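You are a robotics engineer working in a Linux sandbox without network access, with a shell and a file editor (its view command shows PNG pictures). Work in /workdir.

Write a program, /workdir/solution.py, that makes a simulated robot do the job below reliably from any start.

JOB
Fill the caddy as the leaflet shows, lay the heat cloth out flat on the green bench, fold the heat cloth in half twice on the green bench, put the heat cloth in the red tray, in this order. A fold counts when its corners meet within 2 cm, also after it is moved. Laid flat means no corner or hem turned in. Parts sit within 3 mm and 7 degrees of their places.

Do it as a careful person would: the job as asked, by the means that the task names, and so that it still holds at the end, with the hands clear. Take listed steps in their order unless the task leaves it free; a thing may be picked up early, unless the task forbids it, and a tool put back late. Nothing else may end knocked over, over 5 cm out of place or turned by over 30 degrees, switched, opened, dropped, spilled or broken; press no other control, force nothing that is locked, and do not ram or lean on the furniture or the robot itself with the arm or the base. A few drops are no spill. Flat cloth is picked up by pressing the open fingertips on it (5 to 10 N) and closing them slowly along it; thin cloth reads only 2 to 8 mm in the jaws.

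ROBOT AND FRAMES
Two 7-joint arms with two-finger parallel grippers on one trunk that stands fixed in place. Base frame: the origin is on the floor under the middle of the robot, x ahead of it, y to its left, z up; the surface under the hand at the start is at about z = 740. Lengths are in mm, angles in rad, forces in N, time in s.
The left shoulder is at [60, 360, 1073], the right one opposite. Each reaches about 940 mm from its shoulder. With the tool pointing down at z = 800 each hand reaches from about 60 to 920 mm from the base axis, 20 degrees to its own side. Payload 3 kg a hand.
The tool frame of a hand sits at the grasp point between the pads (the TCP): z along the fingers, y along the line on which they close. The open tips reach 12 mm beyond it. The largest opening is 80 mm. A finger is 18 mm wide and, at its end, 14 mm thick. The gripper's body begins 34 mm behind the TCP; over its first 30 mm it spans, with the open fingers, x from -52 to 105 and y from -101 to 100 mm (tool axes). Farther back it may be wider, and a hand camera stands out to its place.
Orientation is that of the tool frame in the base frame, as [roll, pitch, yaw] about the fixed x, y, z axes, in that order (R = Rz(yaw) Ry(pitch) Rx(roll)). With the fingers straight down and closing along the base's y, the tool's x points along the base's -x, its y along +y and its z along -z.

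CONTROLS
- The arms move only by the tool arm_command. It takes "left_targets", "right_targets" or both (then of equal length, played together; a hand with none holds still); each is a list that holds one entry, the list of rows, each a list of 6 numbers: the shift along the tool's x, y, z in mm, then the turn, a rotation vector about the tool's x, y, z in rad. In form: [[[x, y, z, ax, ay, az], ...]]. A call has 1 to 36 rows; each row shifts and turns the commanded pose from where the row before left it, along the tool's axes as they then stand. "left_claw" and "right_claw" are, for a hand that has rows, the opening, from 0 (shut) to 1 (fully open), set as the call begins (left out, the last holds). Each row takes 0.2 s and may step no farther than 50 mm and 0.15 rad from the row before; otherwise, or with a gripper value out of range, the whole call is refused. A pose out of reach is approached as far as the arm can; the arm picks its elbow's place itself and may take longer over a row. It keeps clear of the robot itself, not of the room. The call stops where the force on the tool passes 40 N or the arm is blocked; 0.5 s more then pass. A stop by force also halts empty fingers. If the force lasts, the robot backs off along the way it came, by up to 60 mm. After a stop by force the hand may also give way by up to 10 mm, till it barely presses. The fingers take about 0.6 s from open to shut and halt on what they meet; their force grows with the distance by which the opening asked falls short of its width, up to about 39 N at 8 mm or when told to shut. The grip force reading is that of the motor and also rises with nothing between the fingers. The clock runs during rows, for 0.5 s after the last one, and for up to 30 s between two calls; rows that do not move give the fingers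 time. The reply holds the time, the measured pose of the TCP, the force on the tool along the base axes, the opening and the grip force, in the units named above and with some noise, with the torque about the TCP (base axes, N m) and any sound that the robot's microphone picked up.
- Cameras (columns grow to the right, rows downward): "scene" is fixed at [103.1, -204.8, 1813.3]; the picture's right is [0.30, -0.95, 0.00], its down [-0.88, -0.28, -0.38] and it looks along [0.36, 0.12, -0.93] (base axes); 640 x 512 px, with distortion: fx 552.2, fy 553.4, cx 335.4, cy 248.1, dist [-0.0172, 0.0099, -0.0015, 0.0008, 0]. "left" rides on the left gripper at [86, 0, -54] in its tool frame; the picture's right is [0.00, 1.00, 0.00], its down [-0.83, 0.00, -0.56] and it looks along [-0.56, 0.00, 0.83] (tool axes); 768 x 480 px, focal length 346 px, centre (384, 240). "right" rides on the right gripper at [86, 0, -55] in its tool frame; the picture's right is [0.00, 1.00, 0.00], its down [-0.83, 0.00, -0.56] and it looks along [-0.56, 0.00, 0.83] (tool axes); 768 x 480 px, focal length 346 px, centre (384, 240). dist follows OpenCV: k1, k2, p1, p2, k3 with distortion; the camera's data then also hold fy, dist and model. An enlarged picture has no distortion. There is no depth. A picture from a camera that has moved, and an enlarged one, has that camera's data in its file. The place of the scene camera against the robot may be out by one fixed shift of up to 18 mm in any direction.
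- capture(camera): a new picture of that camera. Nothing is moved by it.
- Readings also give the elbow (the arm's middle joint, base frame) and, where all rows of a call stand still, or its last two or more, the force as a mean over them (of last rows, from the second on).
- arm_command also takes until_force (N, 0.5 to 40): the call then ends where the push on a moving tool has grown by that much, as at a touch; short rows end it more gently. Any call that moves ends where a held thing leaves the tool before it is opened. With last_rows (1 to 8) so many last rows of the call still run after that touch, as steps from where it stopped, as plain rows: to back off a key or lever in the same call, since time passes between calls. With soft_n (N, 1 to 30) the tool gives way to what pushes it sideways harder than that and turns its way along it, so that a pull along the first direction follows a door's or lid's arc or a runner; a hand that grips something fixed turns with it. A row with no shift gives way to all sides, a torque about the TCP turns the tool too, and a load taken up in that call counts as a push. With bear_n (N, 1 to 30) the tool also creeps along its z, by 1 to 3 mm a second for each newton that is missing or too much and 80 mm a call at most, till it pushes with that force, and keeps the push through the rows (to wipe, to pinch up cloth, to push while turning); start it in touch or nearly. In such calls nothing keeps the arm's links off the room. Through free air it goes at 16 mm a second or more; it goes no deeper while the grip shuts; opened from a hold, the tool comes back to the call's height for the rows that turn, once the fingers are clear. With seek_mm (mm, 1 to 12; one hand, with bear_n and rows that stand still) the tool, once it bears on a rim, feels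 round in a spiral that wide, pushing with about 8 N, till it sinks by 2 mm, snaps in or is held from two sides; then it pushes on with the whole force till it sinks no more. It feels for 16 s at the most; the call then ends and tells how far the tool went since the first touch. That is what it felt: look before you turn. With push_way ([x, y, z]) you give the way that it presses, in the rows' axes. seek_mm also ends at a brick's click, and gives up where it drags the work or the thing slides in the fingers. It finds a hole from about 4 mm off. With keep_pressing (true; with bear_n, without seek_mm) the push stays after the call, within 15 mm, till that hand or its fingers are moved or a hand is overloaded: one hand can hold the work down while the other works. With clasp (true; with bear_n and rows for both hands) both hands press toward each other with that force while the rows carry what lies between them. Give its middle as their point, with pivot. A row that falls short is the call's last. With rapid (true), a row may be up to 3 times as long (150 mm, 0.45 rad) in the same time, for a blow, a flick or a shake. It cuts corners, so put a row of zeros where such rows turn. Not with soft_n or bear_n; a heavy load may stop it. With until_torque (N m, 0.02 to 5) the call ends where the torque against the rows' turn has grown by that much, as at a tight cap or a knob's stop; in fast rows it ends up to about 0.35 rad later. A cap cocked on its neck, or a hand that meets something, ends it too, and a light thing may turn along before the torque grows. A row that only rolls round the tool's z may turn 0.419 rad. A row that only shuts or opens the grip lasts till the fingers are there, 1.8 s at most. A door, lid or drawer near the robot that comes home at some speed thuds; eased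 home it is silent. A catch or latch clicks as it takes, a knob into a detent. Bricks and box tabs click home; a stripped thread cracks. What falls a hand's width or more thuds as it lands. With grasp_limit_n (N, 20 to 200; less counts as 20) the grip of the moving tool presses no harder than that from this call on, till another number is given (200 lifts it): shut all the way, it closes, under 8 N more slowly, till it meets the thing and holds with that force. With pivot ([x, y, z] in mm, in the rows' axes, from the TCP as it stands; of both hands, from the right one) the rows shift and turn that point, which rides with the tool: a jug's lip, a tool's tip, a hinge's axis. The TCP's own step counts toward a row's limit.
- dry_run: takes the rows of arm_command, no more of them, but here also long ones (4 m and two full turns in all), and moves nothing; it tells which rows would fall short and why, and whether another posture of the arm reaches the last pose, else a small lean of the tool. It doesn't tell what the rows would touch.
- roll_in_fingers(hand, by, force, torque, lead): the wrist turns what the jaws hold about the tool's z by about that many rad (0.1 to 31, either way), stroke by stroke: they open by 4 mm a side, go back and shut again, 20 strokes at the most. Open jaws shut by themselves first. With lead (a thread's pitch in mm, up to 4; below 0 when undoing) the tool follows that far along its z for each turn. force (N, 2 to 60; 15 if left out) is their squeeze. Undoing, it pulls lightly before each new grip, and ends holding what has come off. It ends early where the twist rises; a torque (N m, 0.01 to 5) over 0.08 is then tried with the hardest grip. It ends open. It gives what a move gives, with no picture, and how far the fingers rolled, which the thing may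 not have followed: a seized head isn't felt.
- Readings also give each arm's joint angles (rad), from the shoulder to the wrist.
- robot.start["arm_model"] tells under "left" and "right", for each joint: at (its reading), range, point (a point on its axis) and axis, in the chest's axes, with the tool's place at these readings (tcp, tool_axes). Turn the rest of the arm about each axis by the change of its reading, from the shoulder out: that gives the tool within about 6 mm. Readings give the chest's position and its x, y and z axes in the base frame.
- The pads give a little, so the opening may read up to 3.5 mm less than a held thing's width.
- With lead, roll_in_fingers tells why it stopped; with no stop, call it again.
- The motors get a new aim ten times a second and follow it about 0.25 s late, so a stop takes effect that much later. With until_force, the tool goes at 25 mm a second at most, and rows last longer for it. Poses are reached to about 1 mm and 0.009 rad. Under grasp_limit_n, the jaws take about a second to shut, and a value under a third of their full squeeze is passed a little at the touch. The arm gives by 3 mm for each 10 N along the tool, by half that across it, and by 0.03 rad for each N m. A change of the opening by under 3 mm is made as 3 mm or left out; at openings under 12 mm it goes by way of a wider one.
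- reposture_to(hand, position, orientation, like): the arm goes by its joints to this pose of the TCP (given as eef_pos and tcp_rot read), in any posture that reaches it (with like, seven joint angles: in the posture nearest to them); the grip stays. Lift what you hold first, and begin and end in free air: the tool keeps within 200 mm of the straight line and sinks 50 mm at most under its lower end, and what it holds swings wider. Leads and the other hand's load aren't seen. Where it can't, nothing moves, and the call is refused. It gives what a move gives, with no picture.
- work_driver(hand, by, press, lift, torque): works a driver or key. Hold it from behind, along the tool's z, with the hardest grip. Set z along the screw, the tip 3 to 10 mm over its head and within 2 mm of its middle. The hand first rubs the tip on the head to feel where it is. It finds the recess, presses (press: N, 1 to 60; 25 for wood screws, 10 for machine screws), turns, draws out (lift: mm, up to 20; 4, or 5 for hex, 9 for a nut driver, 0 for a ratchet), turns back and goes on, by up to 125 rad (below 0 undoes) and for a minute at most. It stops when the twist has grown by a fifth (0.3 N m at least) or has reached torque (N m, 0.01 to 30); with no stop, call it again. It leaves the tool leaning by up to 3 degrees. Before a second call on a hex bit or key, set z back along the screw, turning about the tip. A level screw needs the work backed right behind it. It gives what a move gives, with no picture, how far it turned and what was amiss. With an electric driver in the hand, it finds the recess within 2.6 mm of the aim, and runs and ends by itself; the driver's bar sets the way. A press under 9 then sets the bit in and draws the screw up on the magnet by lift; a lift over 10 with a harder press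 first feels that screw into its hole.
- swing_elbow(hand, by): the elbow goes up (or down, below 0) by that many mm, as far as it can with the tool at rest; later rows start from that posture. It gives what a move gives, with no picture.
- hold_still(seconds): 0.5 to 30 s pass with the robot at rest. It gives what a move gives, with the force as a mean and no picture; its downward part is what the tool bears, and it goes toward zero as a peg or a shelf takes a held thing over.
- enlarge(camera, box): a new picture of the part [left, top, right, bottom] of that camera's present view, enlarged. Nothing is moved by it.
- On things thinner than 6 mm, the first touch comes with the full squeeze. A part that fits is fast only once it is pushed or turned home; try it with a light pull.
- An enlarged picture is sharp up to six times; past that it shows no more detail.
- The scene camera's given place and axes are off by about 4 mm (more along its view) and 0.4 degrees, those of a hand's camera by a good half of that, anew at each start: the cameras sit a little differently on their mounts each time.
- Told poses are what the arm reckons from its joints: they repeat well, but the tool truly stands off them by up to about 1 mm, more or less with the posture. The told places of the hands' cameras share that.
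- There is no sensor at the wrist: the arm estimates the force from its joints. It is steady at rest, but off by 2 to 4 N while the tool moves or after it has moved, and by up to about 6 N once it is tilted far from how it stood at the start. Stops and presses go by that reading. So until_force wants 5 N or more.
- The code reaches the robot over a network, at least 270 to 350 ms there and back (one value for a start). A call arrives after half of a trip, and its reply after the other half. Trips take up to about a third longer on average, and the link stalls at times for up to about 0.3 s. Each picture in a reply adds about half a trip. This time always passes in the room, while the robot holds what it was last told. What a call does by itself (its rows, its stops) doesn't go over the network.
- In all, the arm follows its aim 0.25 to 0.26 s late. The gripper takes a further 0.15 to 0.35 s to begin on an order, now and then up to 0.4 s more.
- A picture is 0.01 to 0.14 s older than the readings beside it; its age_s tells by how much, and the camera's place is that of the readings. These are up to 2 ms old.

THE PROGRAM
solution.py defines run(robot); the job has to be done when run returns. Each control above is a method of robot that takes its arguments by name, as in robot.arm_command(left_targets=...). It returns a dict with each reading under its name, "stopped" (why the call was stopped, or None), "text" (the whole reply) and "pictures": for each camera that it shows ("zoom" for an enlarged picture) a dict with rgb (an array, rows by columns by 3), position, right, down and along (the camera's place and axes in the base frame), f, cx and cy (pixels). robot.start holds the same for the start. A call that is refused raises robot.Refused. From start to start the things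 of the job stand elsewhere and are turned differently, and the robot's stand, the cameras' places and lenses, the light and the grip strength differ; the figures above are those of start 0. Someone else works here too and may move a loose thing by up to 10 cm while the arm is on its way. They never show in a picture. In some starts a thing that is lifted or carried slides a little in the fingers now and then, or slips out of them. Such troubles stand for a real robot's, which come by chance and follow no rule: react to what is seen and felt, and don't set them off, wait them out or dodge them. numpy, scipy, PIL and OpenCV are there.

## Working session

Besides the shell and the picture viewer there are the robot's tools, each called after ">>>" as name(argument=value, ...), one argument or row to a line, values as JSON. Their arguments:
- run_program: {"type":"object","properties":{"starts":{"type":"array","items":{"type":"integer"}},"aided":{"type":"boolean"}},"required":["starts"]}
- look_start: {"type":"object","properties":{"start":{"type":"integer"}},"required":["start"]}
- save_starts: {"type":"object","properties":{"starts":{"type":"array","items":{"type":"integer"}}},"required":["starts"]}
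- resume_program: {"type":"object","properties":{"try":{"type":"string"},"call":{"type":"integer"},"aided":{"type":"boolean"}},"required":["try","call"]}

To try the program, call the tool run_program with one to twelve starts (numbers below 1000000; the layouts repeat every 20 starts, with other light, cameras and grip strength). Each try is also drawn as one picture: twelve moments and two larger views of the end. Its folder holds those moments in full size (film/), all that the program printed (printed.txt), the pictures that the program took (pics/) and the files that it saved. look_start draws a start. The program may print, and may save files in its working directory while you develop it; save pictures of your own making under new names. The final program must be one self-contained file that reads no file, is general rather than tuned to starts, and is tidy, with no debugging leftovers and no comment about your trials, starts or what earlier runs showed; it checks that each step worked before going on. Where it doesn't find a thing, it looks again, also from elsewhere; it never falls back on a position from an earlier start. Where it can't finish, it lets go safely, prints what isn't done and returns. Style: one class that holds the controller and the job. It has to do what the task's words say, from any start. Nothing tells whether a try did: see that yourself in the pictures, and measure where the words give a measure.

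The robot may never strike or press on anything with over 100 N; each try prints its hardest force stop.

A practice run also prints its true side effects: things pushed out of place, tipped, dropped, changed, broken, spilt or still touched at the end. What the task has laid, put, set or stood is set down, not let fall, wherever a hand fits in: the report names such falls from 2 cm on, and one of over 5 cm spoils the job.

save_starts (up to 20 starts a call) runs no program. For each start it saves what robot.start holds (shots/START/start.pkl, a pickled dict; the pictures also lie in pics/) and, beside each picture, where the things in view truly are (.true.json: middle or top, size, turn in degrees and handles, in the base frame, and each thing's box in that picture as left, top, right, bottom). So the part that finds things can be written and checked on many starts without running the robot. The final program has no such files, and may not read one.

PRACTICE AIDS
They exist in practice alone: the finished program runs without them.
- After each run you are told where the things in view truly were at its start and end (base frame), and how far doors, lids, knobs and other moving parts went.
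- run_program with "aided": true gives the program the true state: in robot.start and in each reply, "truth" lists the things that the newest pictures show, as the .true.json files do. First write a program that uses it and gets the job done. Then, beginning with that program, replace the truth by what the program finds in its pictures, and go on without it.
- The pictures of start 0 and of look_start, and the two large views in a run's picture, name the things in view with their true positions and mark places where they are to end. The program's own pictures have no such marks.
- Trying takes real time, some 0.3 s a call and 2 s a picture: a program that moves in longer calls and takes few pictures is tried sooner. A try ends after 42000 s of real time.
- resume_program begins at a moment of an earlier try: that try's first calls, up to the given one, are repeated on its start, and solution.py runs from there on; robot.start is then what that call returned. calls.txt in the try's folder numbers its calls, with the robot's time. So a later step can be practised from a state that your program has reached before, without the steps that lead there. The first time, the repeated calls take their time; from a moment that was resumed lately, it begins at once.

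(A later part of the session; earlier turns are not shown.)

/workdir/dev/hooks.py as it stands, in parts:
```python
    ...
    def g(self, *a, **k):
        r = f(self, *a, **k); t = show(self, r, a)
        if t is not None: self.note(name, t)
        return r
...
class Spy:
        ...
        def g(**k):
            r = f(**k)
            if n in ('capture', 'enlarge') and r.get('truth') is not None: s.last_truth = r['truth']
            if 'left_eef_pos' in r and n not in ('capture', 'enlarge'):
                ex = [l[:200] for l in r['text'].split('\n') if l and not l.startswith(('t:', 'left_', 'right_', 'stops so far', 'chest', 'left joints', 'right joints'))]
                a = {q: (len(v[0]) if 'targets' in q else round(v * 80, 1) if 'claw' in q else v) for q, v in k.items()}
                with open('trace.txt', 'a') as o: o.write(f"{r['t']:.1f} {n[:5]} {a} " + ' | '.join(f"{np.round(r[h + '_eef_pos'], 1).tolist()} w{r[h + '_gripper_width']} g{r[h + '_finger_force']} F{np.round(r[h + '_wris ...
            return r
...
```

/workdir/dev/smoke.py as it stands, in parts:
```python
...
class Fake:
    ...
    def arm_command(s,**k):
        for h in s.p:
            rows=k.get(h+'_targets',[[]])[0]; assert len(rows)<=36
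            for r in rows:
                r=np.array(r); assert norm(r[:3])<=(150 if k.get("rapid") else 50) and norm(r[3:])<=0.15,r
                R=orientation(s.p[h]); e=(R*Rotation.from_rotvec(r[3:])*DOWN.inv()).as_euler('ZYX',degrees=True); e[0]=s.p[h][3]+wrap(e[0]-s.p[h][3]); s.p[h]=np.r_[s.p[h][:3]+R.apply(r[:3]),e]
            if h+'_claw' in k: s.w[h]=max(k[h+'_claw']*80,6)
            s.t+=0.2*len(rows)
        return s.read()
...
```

```bash
cd /workdir && for d in runs/159_start*; do grep -h -B1 -A2 "'left_claw': 13.0, 'right_targets'" $d/trace.txt | sed 's/ q\[[^]]*\]//g; s/ e\[[^]]*\]//g; s/_targets//g' | cut -c1-230; done | head -60
```

```text
372.8 arm_c {'left': 2, 'right': 2} [407.0, -92.8, 759.5] w3.0 g10.8 F[2, -1, 4] | [426.6, -308.9, 758.5] w2.2 g25.3 F[-1, 0, 2] []
374.5 arm_c {'left': 2, 'left_claw': 13.0, 'right': 2, 'right_claw': 13.0} [407.0, -92.0, 758.4] w13.0 g0.1 F[1, 1, 1] | [426.1, -309.3, 758.0] w13.2 g0.1 F[-2, -2, 1] []
375.6 arm_c {'left': 1, 'right': 1} [406.5, -93.9, 757.6] w13.0 g0.0 F[1, 1, 1] | [426.1, -309.0, 757.3] w13.2 g0.0 F[-1, -2, 1] []
378.3 arm_c {'until_force': 25, 'left': 7, 'right': 7} [407.5, -92.8, 755.0] w13.0 g0.0 F[-1, 1, 1] | [426.2, -308.9, 756.5] w3.8 g4.2 F[-3, -2, 8] ["stopped in row 7 (right hand): the force on the tool changed by as much as was a
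--
533.8 arm_c {'left': 2, 'right': 2} [652.8, -63.6, 756.8] w2.4 g24.8 F[0, 0, 2] | [673.0, -294.5, 758.5] w2.4 g25.4 F[-1, 0, 1] []
539.9 arm_c {'left': 2, 'left_claw': 13.0, 'right': 2, 'right_claw': 13.0} [652.8, -63.6, 756.8] w13.5 g0.0 F[0, 0, 2] | [673.0, -294.5, 758.5] w13.5 g0.1 F[0, 0, 1] []
540.9 arm_c {'left': 1, 'right': 1} [653.0, -63.6, 756.9] w13.5 g0.0 F[0, 0, 2] | [673.8, -294.4, 757.0] w13.5 g0.0 F[0, 0, 2] []
543.8 arm_c {'until_force': 25, 'left': 7, 'right': 7} [654.1, -64.2, 754.7] w12.4 g0.1 F[2, 0, 6] | [674.2, -294.5, 754.6] w12.7 g0.0 F[0, 1, 7] []
--
627.9 arm_c {'left': 2, 'right': 2} [404.4, -57.7, 757.5] w2.4 g23.4 F[0, -1, 0] | [429.5, -343.9, 757.2] w2.4 g25.0 F[0, 2, 1] []
634.0 arm_c {'left': 2, 'left_claw': 13.0, 'right': 2, 'right_claw': 13.0} [404.5, -57.7, 757.5] w13.5 g0.0 F[0, 0, 0] | [429.6, -344.0, 757.3] w13.5 g0.1 F[0, 1, 1] []
635.2 arm_c {'left': 1, 'right': 1} [404.7, -57.6, 755.6] w13.5 g0.1 F[0, 0, 0] | [429.3, -343.9, 756.1] w13.5 g0.1 F[0, 0, 1] []
638.1 arm_c {'until_force': 25, 'left': 7, 'right': 7} [402.6, -58.2, 753.8] w12.4 g0.0 F[-1, 0, 6] | [429.1, -344.1, 753.8] w12.4 g0.1 F[-3, -1, 10] []
626.3 arm_c {'left': 2, 'right': 2} [396.1, 6.4, 756.8] w1.9 g33.4 F[0, -4, 1] | [396.9, -326.9, 757.5] w2.1 g33.4 F[0, 2, 0] []
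628.4 arm_c {'left': 2, 'left_claw': 13.0, 'right': 2, 'right_claw': 13.0} [396.0, 6.6, 756.8] w12.8 g0.1 F[0, -1, 0] | [396.6, -326.8, 756.8] w13.2 g0.0 F[0, 0, -1] []
629.5 arm_c {'left': 1, 'right': 1} [396.2, 6.5, 755.6] w12.8 g0.0 F[0, -1, 0] | [396.1, -327.2, 756.3] w13.2 g0.1 F[0, 1, 0] []
631.8 arm_c {'until_force': 25, 'left': 7, 'right': 7} [396.2, 6.9, 752.7] w12.8 g0.1 F[0, 0, 4] | [396.5, -326.0, 754.4] w13.0 g0.1 F[-3, 0, 6] []
--
755.9 arm_c {'left': 2, 'right': 2} [645.3, -25.6, 756.4] w2.7 g33.0 F[-1, -2, 2] | [644.0, -294.1, 755.8] w2.5 g31.8 F[-2, 2, -1] []
762.0 arm_c {'left': 2, 'left_claw': 13.0, 'right': 2, 'right_claw': 13.0} [645.3, -25.6, 756.4] w12.8 g0.4 F[-1, -1, 2] | [643.9, -294.1, 755.9] w13.4 g0.0 F[-2, 2, -1] []
763.0 arm_c {'left': 1, 'right': 1} [644.2, -26.2, 756.3] w12.8 g0.1 F[-1, 0, 2] | [644.5, -293.5, 755.8] w13.4 g0.0 F[-2, 0, -2] []
765.8 arm_c {'until_force': 25, 'left': 7, 'right': 7} [644.0, -26.9, 754.1] w13.0 g0.8 F[-3, 0, 6] | [644.7, -293.9, 754.0] w12.6 g0.0 F[-1, -1, 5] []
706.4 arm_c {'left': 2, 'right': 2} [390.4, 34.3, 757.3] w3.4 g38.9 F[-1, -3, 2] | [426.0, -335.8, 761.9] w2.4 g38.9 F[5, 5, 10] []
713.8 arm_c {'left': 2, 'left_claw': 13.0, 'right': 2, 'right_claw': 13.0} [390.2, 34.4, 756.1] w13.3 g0.1 F[0, -1, 0] | [425.7, -335.1, 763.2] w13.3 g0.0 F[1, 2, -2] []
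715.0 arm_c {'left': 1, 'right': 1} [390.5, 34.5, 756.0] w13.3 g0.0 F[0, -1, -1] | [423.0, -336.7, 754.7] w13.3 g0.1 F[2, 1, -1] ['stopped in row 1 (right hand): the force on the tool passed its limit at 67 N (the readings are fro
716.8 arm_c {'bear_n': 7, 'left': 3, 'right': 3} [390.6, 34.2, 753.7] w13.3 g0.0 F[-1, 0, 3] | [423.4, -336.6, 755.6] w13.3 g0.1 F[2, 1, -2] ['stopped in row 3 (right hand): the force on the tool passed its limit at 57 N (the read
746.0 arm_c {'left': 2, 'right': 2} [653.0, -41.8, 758.9] w2.7 g21.8 F[-2, -1, 0] | [674.0, -280.1, 757.8] w2.2 g21.7 F[1, 0, 1] []
752.1 arm_c {'left': 2, 'left_claw': 13.0, 'right': 2, 'right_claw': 13.0} [652.9, -41.9, 759.0] w12.8 g0.0 F[-2, -1, 0] | [674.3, -279.4, 757.8] w13.3 g0.4 F[1, -1, 0] []
753.1 arm_c {'left': 1, 'right': 1} [653.6, -40.3, 756.3] w12.8 g0.1 F[0, -1, 2] | [674.3, -279.6, 755.9] w13.3 g0.1 F[1, 0, 1] []
755.8 arm_c {'until_force': 25, 'left': 7, 'right': 7} [653.7, -41.1, 754.2] w12.9 g0.6 F[0, -1, 4] | [674.5, -278.6, 753.9] w13.0 g0.1 F[2, 0, 6] []
410.8 arm_c {'left': 2, 'right': 2} [674.8, 179.1, 759.0] w2.5 g27.9 F[0, -1, 5] | [673.7, -219.5, 756.9] w2.5 g26.2 F[-1, 1, -1] []
413.4 arm_c {'left': 2, 'left_claw': 13.0, 'right': 2, 'right_claw': 13.0} [674.6, 178.7, 760.0] w12.6 g0.0 F[0, 0, 0] | [674.1, -219.6, 755.7] w12.6 g0.0 F[-1, 0, -1] []
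414.4 arm_c {'left': 1, 'right': 1} [674.4, 179.2, 755.5] w12.6 g0.1 F[0, -2, 5] | [673.8, -219.8, 756.9] w12.6 g0.0 F[-1, 0, -1] []
416.7 arm_c {'until_force': 25, 'left': 7, 'right': 7} [674.7, 179.3, 755.3] w12.6 g0.1 F[-2, -1, 14] | [674.4, -219.2, 753.6] w12.8 g0.4 F[-2, 0, 5] []
--
511.8 arm_c {'left': 2, 'right': 2} [426.0, 120.8, 756.7] w2.7 g27.9 F[0, 0, 0] | [426.7, -160.6, 757.7] w2.5 g28.2 F[1, -1, -1] []
513.5 arm_c {'left': 2, 'left_claw': 13.0, 'right': 2, 'right_claw': 13.0} [426.1, 120.8, 756.7] w12.8 g0.0 F[0, 0, -1] | [426.7, -160.5, 757.9] w13.5 g0.0 F[1, -1, -1] []
514.5 arm_c {'left': 1, 'right': 1} [425.9, 120.3, 756.8] w12.8 g0.0 F[1, 0, 0] | [425.7, -159.4, 755.5] w13.5 g0.0 F[0, 0, 0] []
516.8 arm_c {'until_force': 25, 'left': 7, 'right': 7} [426.3, 120.0, 754.2] w12.2 g0.1 F[-2, 2, 11] | [426.6, -160.6, 753.5] w13.1 g0.1 F[-2, -1, 7] []
443.9 arm_c {'left': 2, 'right': 2} [406.7, 53.5, 757.4] w2.3 g24.3 F[2, -3, 2] | [406.9, -293.4, 757.6] w2.9 g29.0 F[-1, 0, 2] []
449.9 arm_c {'left': 2, 'left_claw': 13.0, 'right': 2, 'right_claw': 13.0} [406.7, 53.5, 757.4] w13.3 g0.0 F[1, -2, 1] | [406.3, -293.8, 757.8] w13.0 g0.1 F[0, -1, -1] []
450.9 arm_c {'left': 1, 'right': 1} [406.2, 54.0, 756.3] w13.3 g0.1 F[1, -2, 0] | [406.4, -293.4, 755.6] w13.0 g0.2 F[0, -1, -2] []
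453.1 arm_c {'until_force': 25, 'left': 7, 'right': 7} [406.0, 53.1, 753.9] w13.5 g0.3 F[1, -1, 8] | [406.5, -293.6, 753.5] w12.7 g0.1 F[-2, -1, 8] []
--
544.1 arm_c {'left': 2, 'right': 2} [406.5, 24.4, 756.8] w2.3 g29.3 F[1, -2, 3] | [407.8, -264.4, 758.5] w1.8 g23.7 F[1, 0, 2] []
545.9 arm_c {'left': 2, 'left_claw': 13.0, 'right': 2, 'right_claw': 13.0} [406.2, 24.6, 757.0] w13.3 g0.1 F[0, -2, 1] | [407.5, -264.5, 758.7] w13.0 g0.1 F[0, -2, 0] []
546.9 arm_c {'left': 1, 'right': 1} [406.0, 24.7, 755.9] w13.3 g0.1 F[0, -2, 0] | [405.9, -265.0, 754.4] w13.0 g0.0 F[-1, -1, 1] []
549.2 arm_c {'until_force': 25, 'left': 7, 'right': 7} [406.4, 24.3, 753.6] w13.3 g0.0 F[0, -1, 7] | [406.2, -264.2, 753.7] w12.5 g0.0 F[-2, -4, 7] []
```

```bash
cd /workdir && cat > dev/TR.py <<'E'
import sys,re,glob,ast,numpy as np
def load(d):
    R=[]
    for l in open(d+'/trace.txt'):
        m=re.findall(r'(\[[^\]]*\]) w([\d.]+) g([-\d.]+) F(\[[^\]]*\]) q(\[[^\]]*\]) e(\[[^\]]*\])',l)
        R.append(dict(t=float(l.split()[0]),line=l,**{h:dict(p=np.array(eval(x[0])),w=float(x[1]),g=float(x[2]),F=np.array(eval(x[3])),q=np.array(eval(x[4])),e=np.array(eval(x[5]))) for h,x in zip(('left','right'),m)}))
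    return R
if __name__=='__main__':
  for d in sorted(glob.glob(f'/workdir/runs/{sys.argv[1]}_start*')):
    R=load(d); o=d.split('start')[-1]
    for h in ('left','right'):
        a=min(R,key=lambda r:r[h]['e'][2]); b=max(R,key=lambda r:abs(r[h]['q'][2]))
        o+=f" | {h[0]} lowE t{a['t']:.0f} {a[h]['e']} q3 t{b['t']:.0f} {b[h]['q'][:3]}"
    print(o)
E
python dev/TR.py 159; grep -n "101 N\|ELBOW\|swing\|swung\|reset\|passed\|blocked" runs/158_start349/log.txt | cut -c1-330 | tail -22
```

```text
381 | l lowE t571 [ 301  143 1111] q3 t142 [-0.9 -0.1  1.2] | r lowE t441 [ 340 -439 1222] q3 t433 [-0.2 -0.6  0.8]
382 | l lowE t451 [ 341  194 1084] q3 t554 [-0.7  0.2  1.3] | r lowE t164 [ 327 -217 1194] q3 t683 [ 0.3 -0.2  0.6]
383 | l lowE t696 [ 247   94 1045] q3 t648 [-2.6  0.7  2.7] | r lowE t778 [ 329 -187 1142] q3 t443 [ 0.5 -0.1  0.5]
384 | l lowE t749 [ 340  197 1112] q3 t524 [ 0.3 -0.4  0.8] | r lowE t524 [-122 -614 1169] q3 t524 [-2.3  1.5  2.7]
385 | l lowE t303 [ 315  156 1088] q3 t696 [-1.4 -0.7  2.4] | r lowE t167 [ 319 -203 1194] q3 t132 [ 0.3 -0.7 -0.5]
386 | l lowE t289 [ 316  161 1113] q3 t683 [-0.4  0.1  1. ] | r lowE t170 [ 318 -205 1201] q3 t612 [ 0.3 -0.3  0.6]
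387 | l lowE t593 [ 268  109 1090] q3 t148 [0.2 0.1 0.5] | r lowE t738 [-226 -343 1231] q3 t654 [ 0.2 -0.4  0.6]
388 | l lowE t354 [ 358  349 1206] q3 t14 [-1.   0.1  1.2] | r lowE t300 [ 280 -121 1105] q3 t283 [ 1.6  0.2 -1.1]
389 | l lowE t555 [ 237   86 1059] q3 t87 [-2.7  0.7  2.9] | r lowE t170 [ 320 -168 1121] q3 t417 [ 1.7  0.2 -1.2]
390 | l lowE t300 [ 325  178 1133] q3 t150 [-0.2  0.1  0.8] | r lowE t205 [ 323 -269 1244] q3 t467 [ 0.9 -0.3 -0.9]
392 | l lowE t329 [ 297  137 1101] q3 t269 [-0.   0.4  0.8] | r lowE t190 [ 295 -191 1224] q3 t748 [ 0.3 -0.3  0.7]
393 | l lowE t680 [ 244   90 1080] q3 t718 [-2.7  0.7  2.8] | r lowE t762 [ 350 -414 1213] q3 t722 [-0.2 -0.1  0.8]
45:[498] grip ('stopped in row 1 (left hand): the force on the tool passed its limit at 51 N (the readings are from after the stop); the commanded pose is now the measured one', [('left', ([413.8, 149. , 755.6]), ([ 0.1, -0.6,  0. ]), 16.8), ('right', ([ 424. , -130.6,  753.9]), ([-2.3, -1.9,  1.2]), 16.3)])
74:[754] move ('ELBOW', [('right', ([ 263., -111., 1131.]), ([694.,  54., 778.,  90., -34.,   0.]))])
79:[775] swing right [-11.1, -152.1, 1314.8]
80:[776] swung [-54.9, -274.0, 1367.0]
93:[874] move (['the right upper arm leant on something, up to 101 N', 'stopped in row 9 (right hand): the arm was blocked (upper arm on something outside); the commanded pose is now the measured one'], [('right', ([ 425., -396., 1087.,   18.,    4.,   -1.]), ([ 400., -393., 1080.,   20.,    0.,    0.]))])
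94:[878] reset_posture 
```

```bash
cd /workdir && cat > dev/TQ.py <<'E'
import sys; sys.path.insert(0,'/workdir/dev')
from TR import *
run,s,h,a,b=sys.argv[1:6]
for r in load(f'/workdir/runs/{run}_start{s}'):
    if float(a)<=r['t']<=float(b) and (h+'_targets' in r['line'] or 'arm_c' not in r['line']): print(r['t'],r['line'].split()[1],r[h]['p'].round(),r[h]['w'],r[h]['F'],r[h]['q'],r[h]['e'],r['line'].rsplit('] [',1)[1][:90].strip())
E
python dev/TQ.py 159 384 right 470 545; echo; python dev/TQ.py 159 389 left 0 140; python - <<'E'
import pickle,glob
f=glob.glob('/workdir/shots/*/start.pkl')[0]
s=pickle.load(open(f,'rb'))
for h in ('left','right'): print(s['arm_model'][h])
E
```

```text
491.3 arm_c [ 633. -238.  880.] 38.9 [-1 -1  0] [-0.7  0.6  0.9  2.  -0.7  0.9 -1.3] [ 280 -450 1297] ]
493.9 arm_c [ 633. -238.  763.] 38.9 [-2  0  0] [-0.5  0.9  0.7  2.  -0.9  0.7 -1.2] [ 329 -452 1234] ]
496.4 arm_c [ 633. -238.  753.] 38.6 [-4 -2  6] [-0.5  0.9  0.7  2.  -0.9  0.7 -1.2] [ 332 -449 1230] ]
497.9 arm_c [ 633. -238.  753.] 38.3 [-4 -2  8] [-0.5  0.9  0.7  2.  -0.9  0.7 -1.2] [ 332 -449 1230] ]
500.4 arm_c [ 634. -238.  753.] 15.7 [-1 -2  8] [-0.5  0.9  0.7  1.9 -0.9  0.7 -1.2] [ 333 -448 1229] ]
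502.1 arm_c [ 632. -239.  754.] 15.7 [-1  0  1] [-0.5  0.9  0.7  2.  -0.9  0.7 -1.2] [ 331 -450 1231] ]
504.0 arm_c [ 632. -239.  754.] 2.4 [-2  1  1] [-0.5  0.9  0.7  2.  -0.9  0.7 -1.2] [ 331 -450 1231] ]
505.9 arm_c [ 633. -238.  860.] 2.4 [-1  0  1] [-0.6  0.7  0.9  2.  -0.7  0.8 -1.3] [ 287 -448 1291] ]
510.2 arm_c [ 550. -300. 1120.] 2.4 [-1 -1 -1] [-1.9  0.4  2.1  2.2 -0.3  1.2 -1.3] [ 101 -476 1375] ]
512.6 arm_c [ 551. -310. 1120.] 2.4 [-1  2  2] [-1.9  0.5  2.1  2.2 -0.3  1.2 -1.3] [ 101 -480 1374] "stopped in row 7 (left hand): the force on the tool changed by as much as was asked; the
513.9 arm_c [ 550. -297. 1119.] 2.4 [-1  0  2] [-1.8  0.5  2.1  2.2 -0.3  1.2 -1.3] [ 103 -480 1374] ]
519.4 arm_c [ 550. -297. 1120.] 2.4 [-1 -1  1] [-1.8  0.5  2.   2.2 -0.4  1.2 -1.2] [ 105 -489 1369] ]
523.9 arm_c [ 245. -330. 1104.] 2.4 [-1  0  0] [-2.3  1.5  2.7  2.9 -0.4  1.7 -0.9] [-122 -614 1169] ]
525.8 arm_c [ 246. -330. 1067.] 2.4 [-1  0  2] [-2.3  1.4  2.5  2.9 -0.4  1.7 -1. ] [-110 -613 1190] ]
528.3 arm_c [ 391. -317. 1021.] 2.4 [0 0 2] [-2.1  1.   2.2  2.8 -0.7  1.2 -1. ] [  -7 -602 1282] ]
531.8 arm_c [ 665. -295.  767.] 2.4 [ 0 -1  0] [-0.8  1.   0.9  1.9 -0.9  0.8 -1.1] [ 315 -522 1198] ]
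533.8 arm_c [ 673. -294.  758.] 2.4 [-1  0  1] [-0.8  1.   0.9  1.9 -0.9  0.8 -1.1] [ 321 -519 1188] ]
539.9 arm_c [ 673. -294.  758.] 13.5 [0 0 1] [-0.8  1.   0.9  1.9 -0.9  0.8 -1.1] [ 321 -519 1188] ]
540.9 arm_c [ 674. -294.  757.] 13.5 [0 0 2] [-0.8  1.   0.9  1.8 -0.9  0.8 -1.1] [ 322 -519 1187] ]
543.8 arm_c [ 674. -294.  755.] 12.7 [0 1 7] [-0.7  1.   0.9  1.8 -0.9  0.7 -1.1] [ 323 -517 1187] ]

1.2 hold_ [ 493.  396. 1095.] 80.0 [0 0 0] [-0.1 -0.4  0.   2.4  0.   1.1 -0.1] [  26  357 1398] ]
8.5 arm_c [ 490.  -21. 1136.] 80.0 [-1  1  0] [0.3 0.4 0.4 1.4 0.2 1.8 0.7] [ 237  274 1334] ]
11.9 arm_c [ 492.  251. 1137.] 80.0 [-2  0  0] [0.  0.  0.2 1.8 0.1 1.9 0.2] [ 152  344 1386] ]
15.2 arm_c [ 493.  519. 1134.] 80.0 [-1  0  1] [-0.2  0.1 -0.   1.8 -0.2  1.9 -0.3] [ 162  388 1382] ]
18.0 arm_c [ 640.  541. 1155.] 80.0 [0 0 0] [-0.2  0.3 -0.   1.4 -0.1  1.7 -0.3] [ 236  407 1344] ]
21.2 arm_c [ 640.  300. 1153.] 80.0 [0 0 0] [0.  0.3 0.1 1.5 0.  1.7 0.1] [ 219  350 1358] ]
24.3 arm_c [ 640.   59. 1154.] 80.0 [0 0 0] [0.3 0.5 0.2 1.1 0.  1.8 0.5] [ 274  276 1305] ]
30.3 arm_c [ 587.  374. 1039.] 80.0 [0 1 1] [-0.  -0.   0.   2.2  0.   1.  -0. ] [ 135  362 1391] ]
33.3 arm_c [587. 513. 930.] 80.0 [ 0 -1  0] [-0.2  0.2 -0.1  2.2  0.   0.7 -0.3] [ 198  394 1367] ]
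37.6 arm_c [612. 487. 930.] 80.0 [1 0 0] [-0.3  0.2  0.1  2.1 -0.   0.8 -1.8] [ 210  400 1360] ]
42.0 arm_c [637. 463. 930.] 80.0 [0 0 1] [-0.5  0.3  0.3  2.1 -0.1  0.8 -3.2] [ 223  413 1351] ]
57.4 arm_c [ 399.  331. 1080.] 80.0 [-1  1  1] [-0.5 -0.8  0.5  2.7  0.4  1.2 -1. ] [ -68  243 1350] ]
73.0 arm_c [ 498.  199. 1136.] 80.0 [ 0 -1  0] [-1.  -0.4  1.   2.1  0.8  1.6  0.9] [  77  260 1383] ]
79.6 arm_c [ 462.  124. 1136.] 80.0 [0 2 1] [-1.   0.6  2.   2.1 -0.9  1.8 -0.8] [ 195  440 1360] ]
84.8 arm_c [ 400.  329. 1079.] 80.0 [0 0 0] [-1.9  1.2  2.2  2.6 -0.8  1.5  0.1] [  35  638 1243] ]
87.0 swing [ 400.  329. 1080.] 80.0 [0 0 1] [-2.7  0.7  2.9  2.7 -0.2  1.2 -0.4] [ -61  437 1367] 'left hand out of reach, approached as far as the arm can: row 1']
137.4 arm_c [ 561.  150. 1136.] 80.0 [0 1 0] [-2.2 -0.4  2.4  1.4  0.4  2.   0.2] [ 220  246 1334] ]
{'at': [-0.14818, -0.20874, 0.03368, 2.31291, 0.00855, 1.03533, -0.11886], 'range': [[-2.86234, 2.86234], [-1.72788, 1.72788], [-2.86234, 2.86234], [0.10472, 3.03687], [-2.86234, 2.86234], [-0.57596, 3.12414], [-3.64774, 2.07694]], 'point': [[60.0, 360.0, 0.0], [60.0, 360.0, 0.0], [-4.8, 350.3, 309.1], [75.4, 359.5, 326.2], [445.5, 403.2, 202.0], [445.5, 403.2, 202.0], [533.1, 413.6, 95.2]], 'axis': [[0.0, 0.0, -1.0], [-0.1476, 0.989, 0.0], [0.205, 0.0306, -0.9783], [-0.1149, 0.9934, 0.007], [-0.855, -0.1025, 0.5084], [-0.1192, 0.9929, -0.0004], [-0.0022, 0.0001, 1.0]], 'slides': [False, False, False, False, False, False, False], 'tcp': [533.3, 413.6, -4.8], 'tool_axes': [[-1.0, -0.0006, -0.0022], [-0.0006, 1.0, -0.0001], [0.0022, -0.0001, -1.0]]}
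{'at': [0.51627, -0.05271, 0.07767, 2.29424, 0.00524, 0.89972, 0.59097], 'range': [[-2.86234, 2.86234], [-1.72788, 1.72788], [-2.86234, 2.86234], [0.10472, 3.03687], [-2.86234, 2.86234], [-0.57596, 3.12414], [-3.64774, 2.07694]], 'point': [[60.0, -360.0, 0.0], [60.0, -360.0, 0.0], [45.5, -368.2, 315.6], [113.8, -322.1, 319.9], [406.0, -125.7, 145.8], [406.0, -125.7, 145.8], [479.1, -76.7, 38.8]], 'axis': [[0.0, 0.0, 1.0], [-0.4936, 0.8697, 0.0], [-0.0458, -0.026, 0.9986], [-0.5595, 0.8288, -0.0041], [0.6506, 0.4361, -0.6218], [-0.5568, 0.8306, 0.0], [0.0001, 0.0001, -1.0]], 'slides': [False, False, False, False, False, False, False], 'tcp': [479.1, -76.7, -61.2], 'tool_axes': [[-1.0, 0.0004, -0.0001], [0.0004, 1.0, 0.0001], [0.0001, 0.0001, -1.0]]}
```

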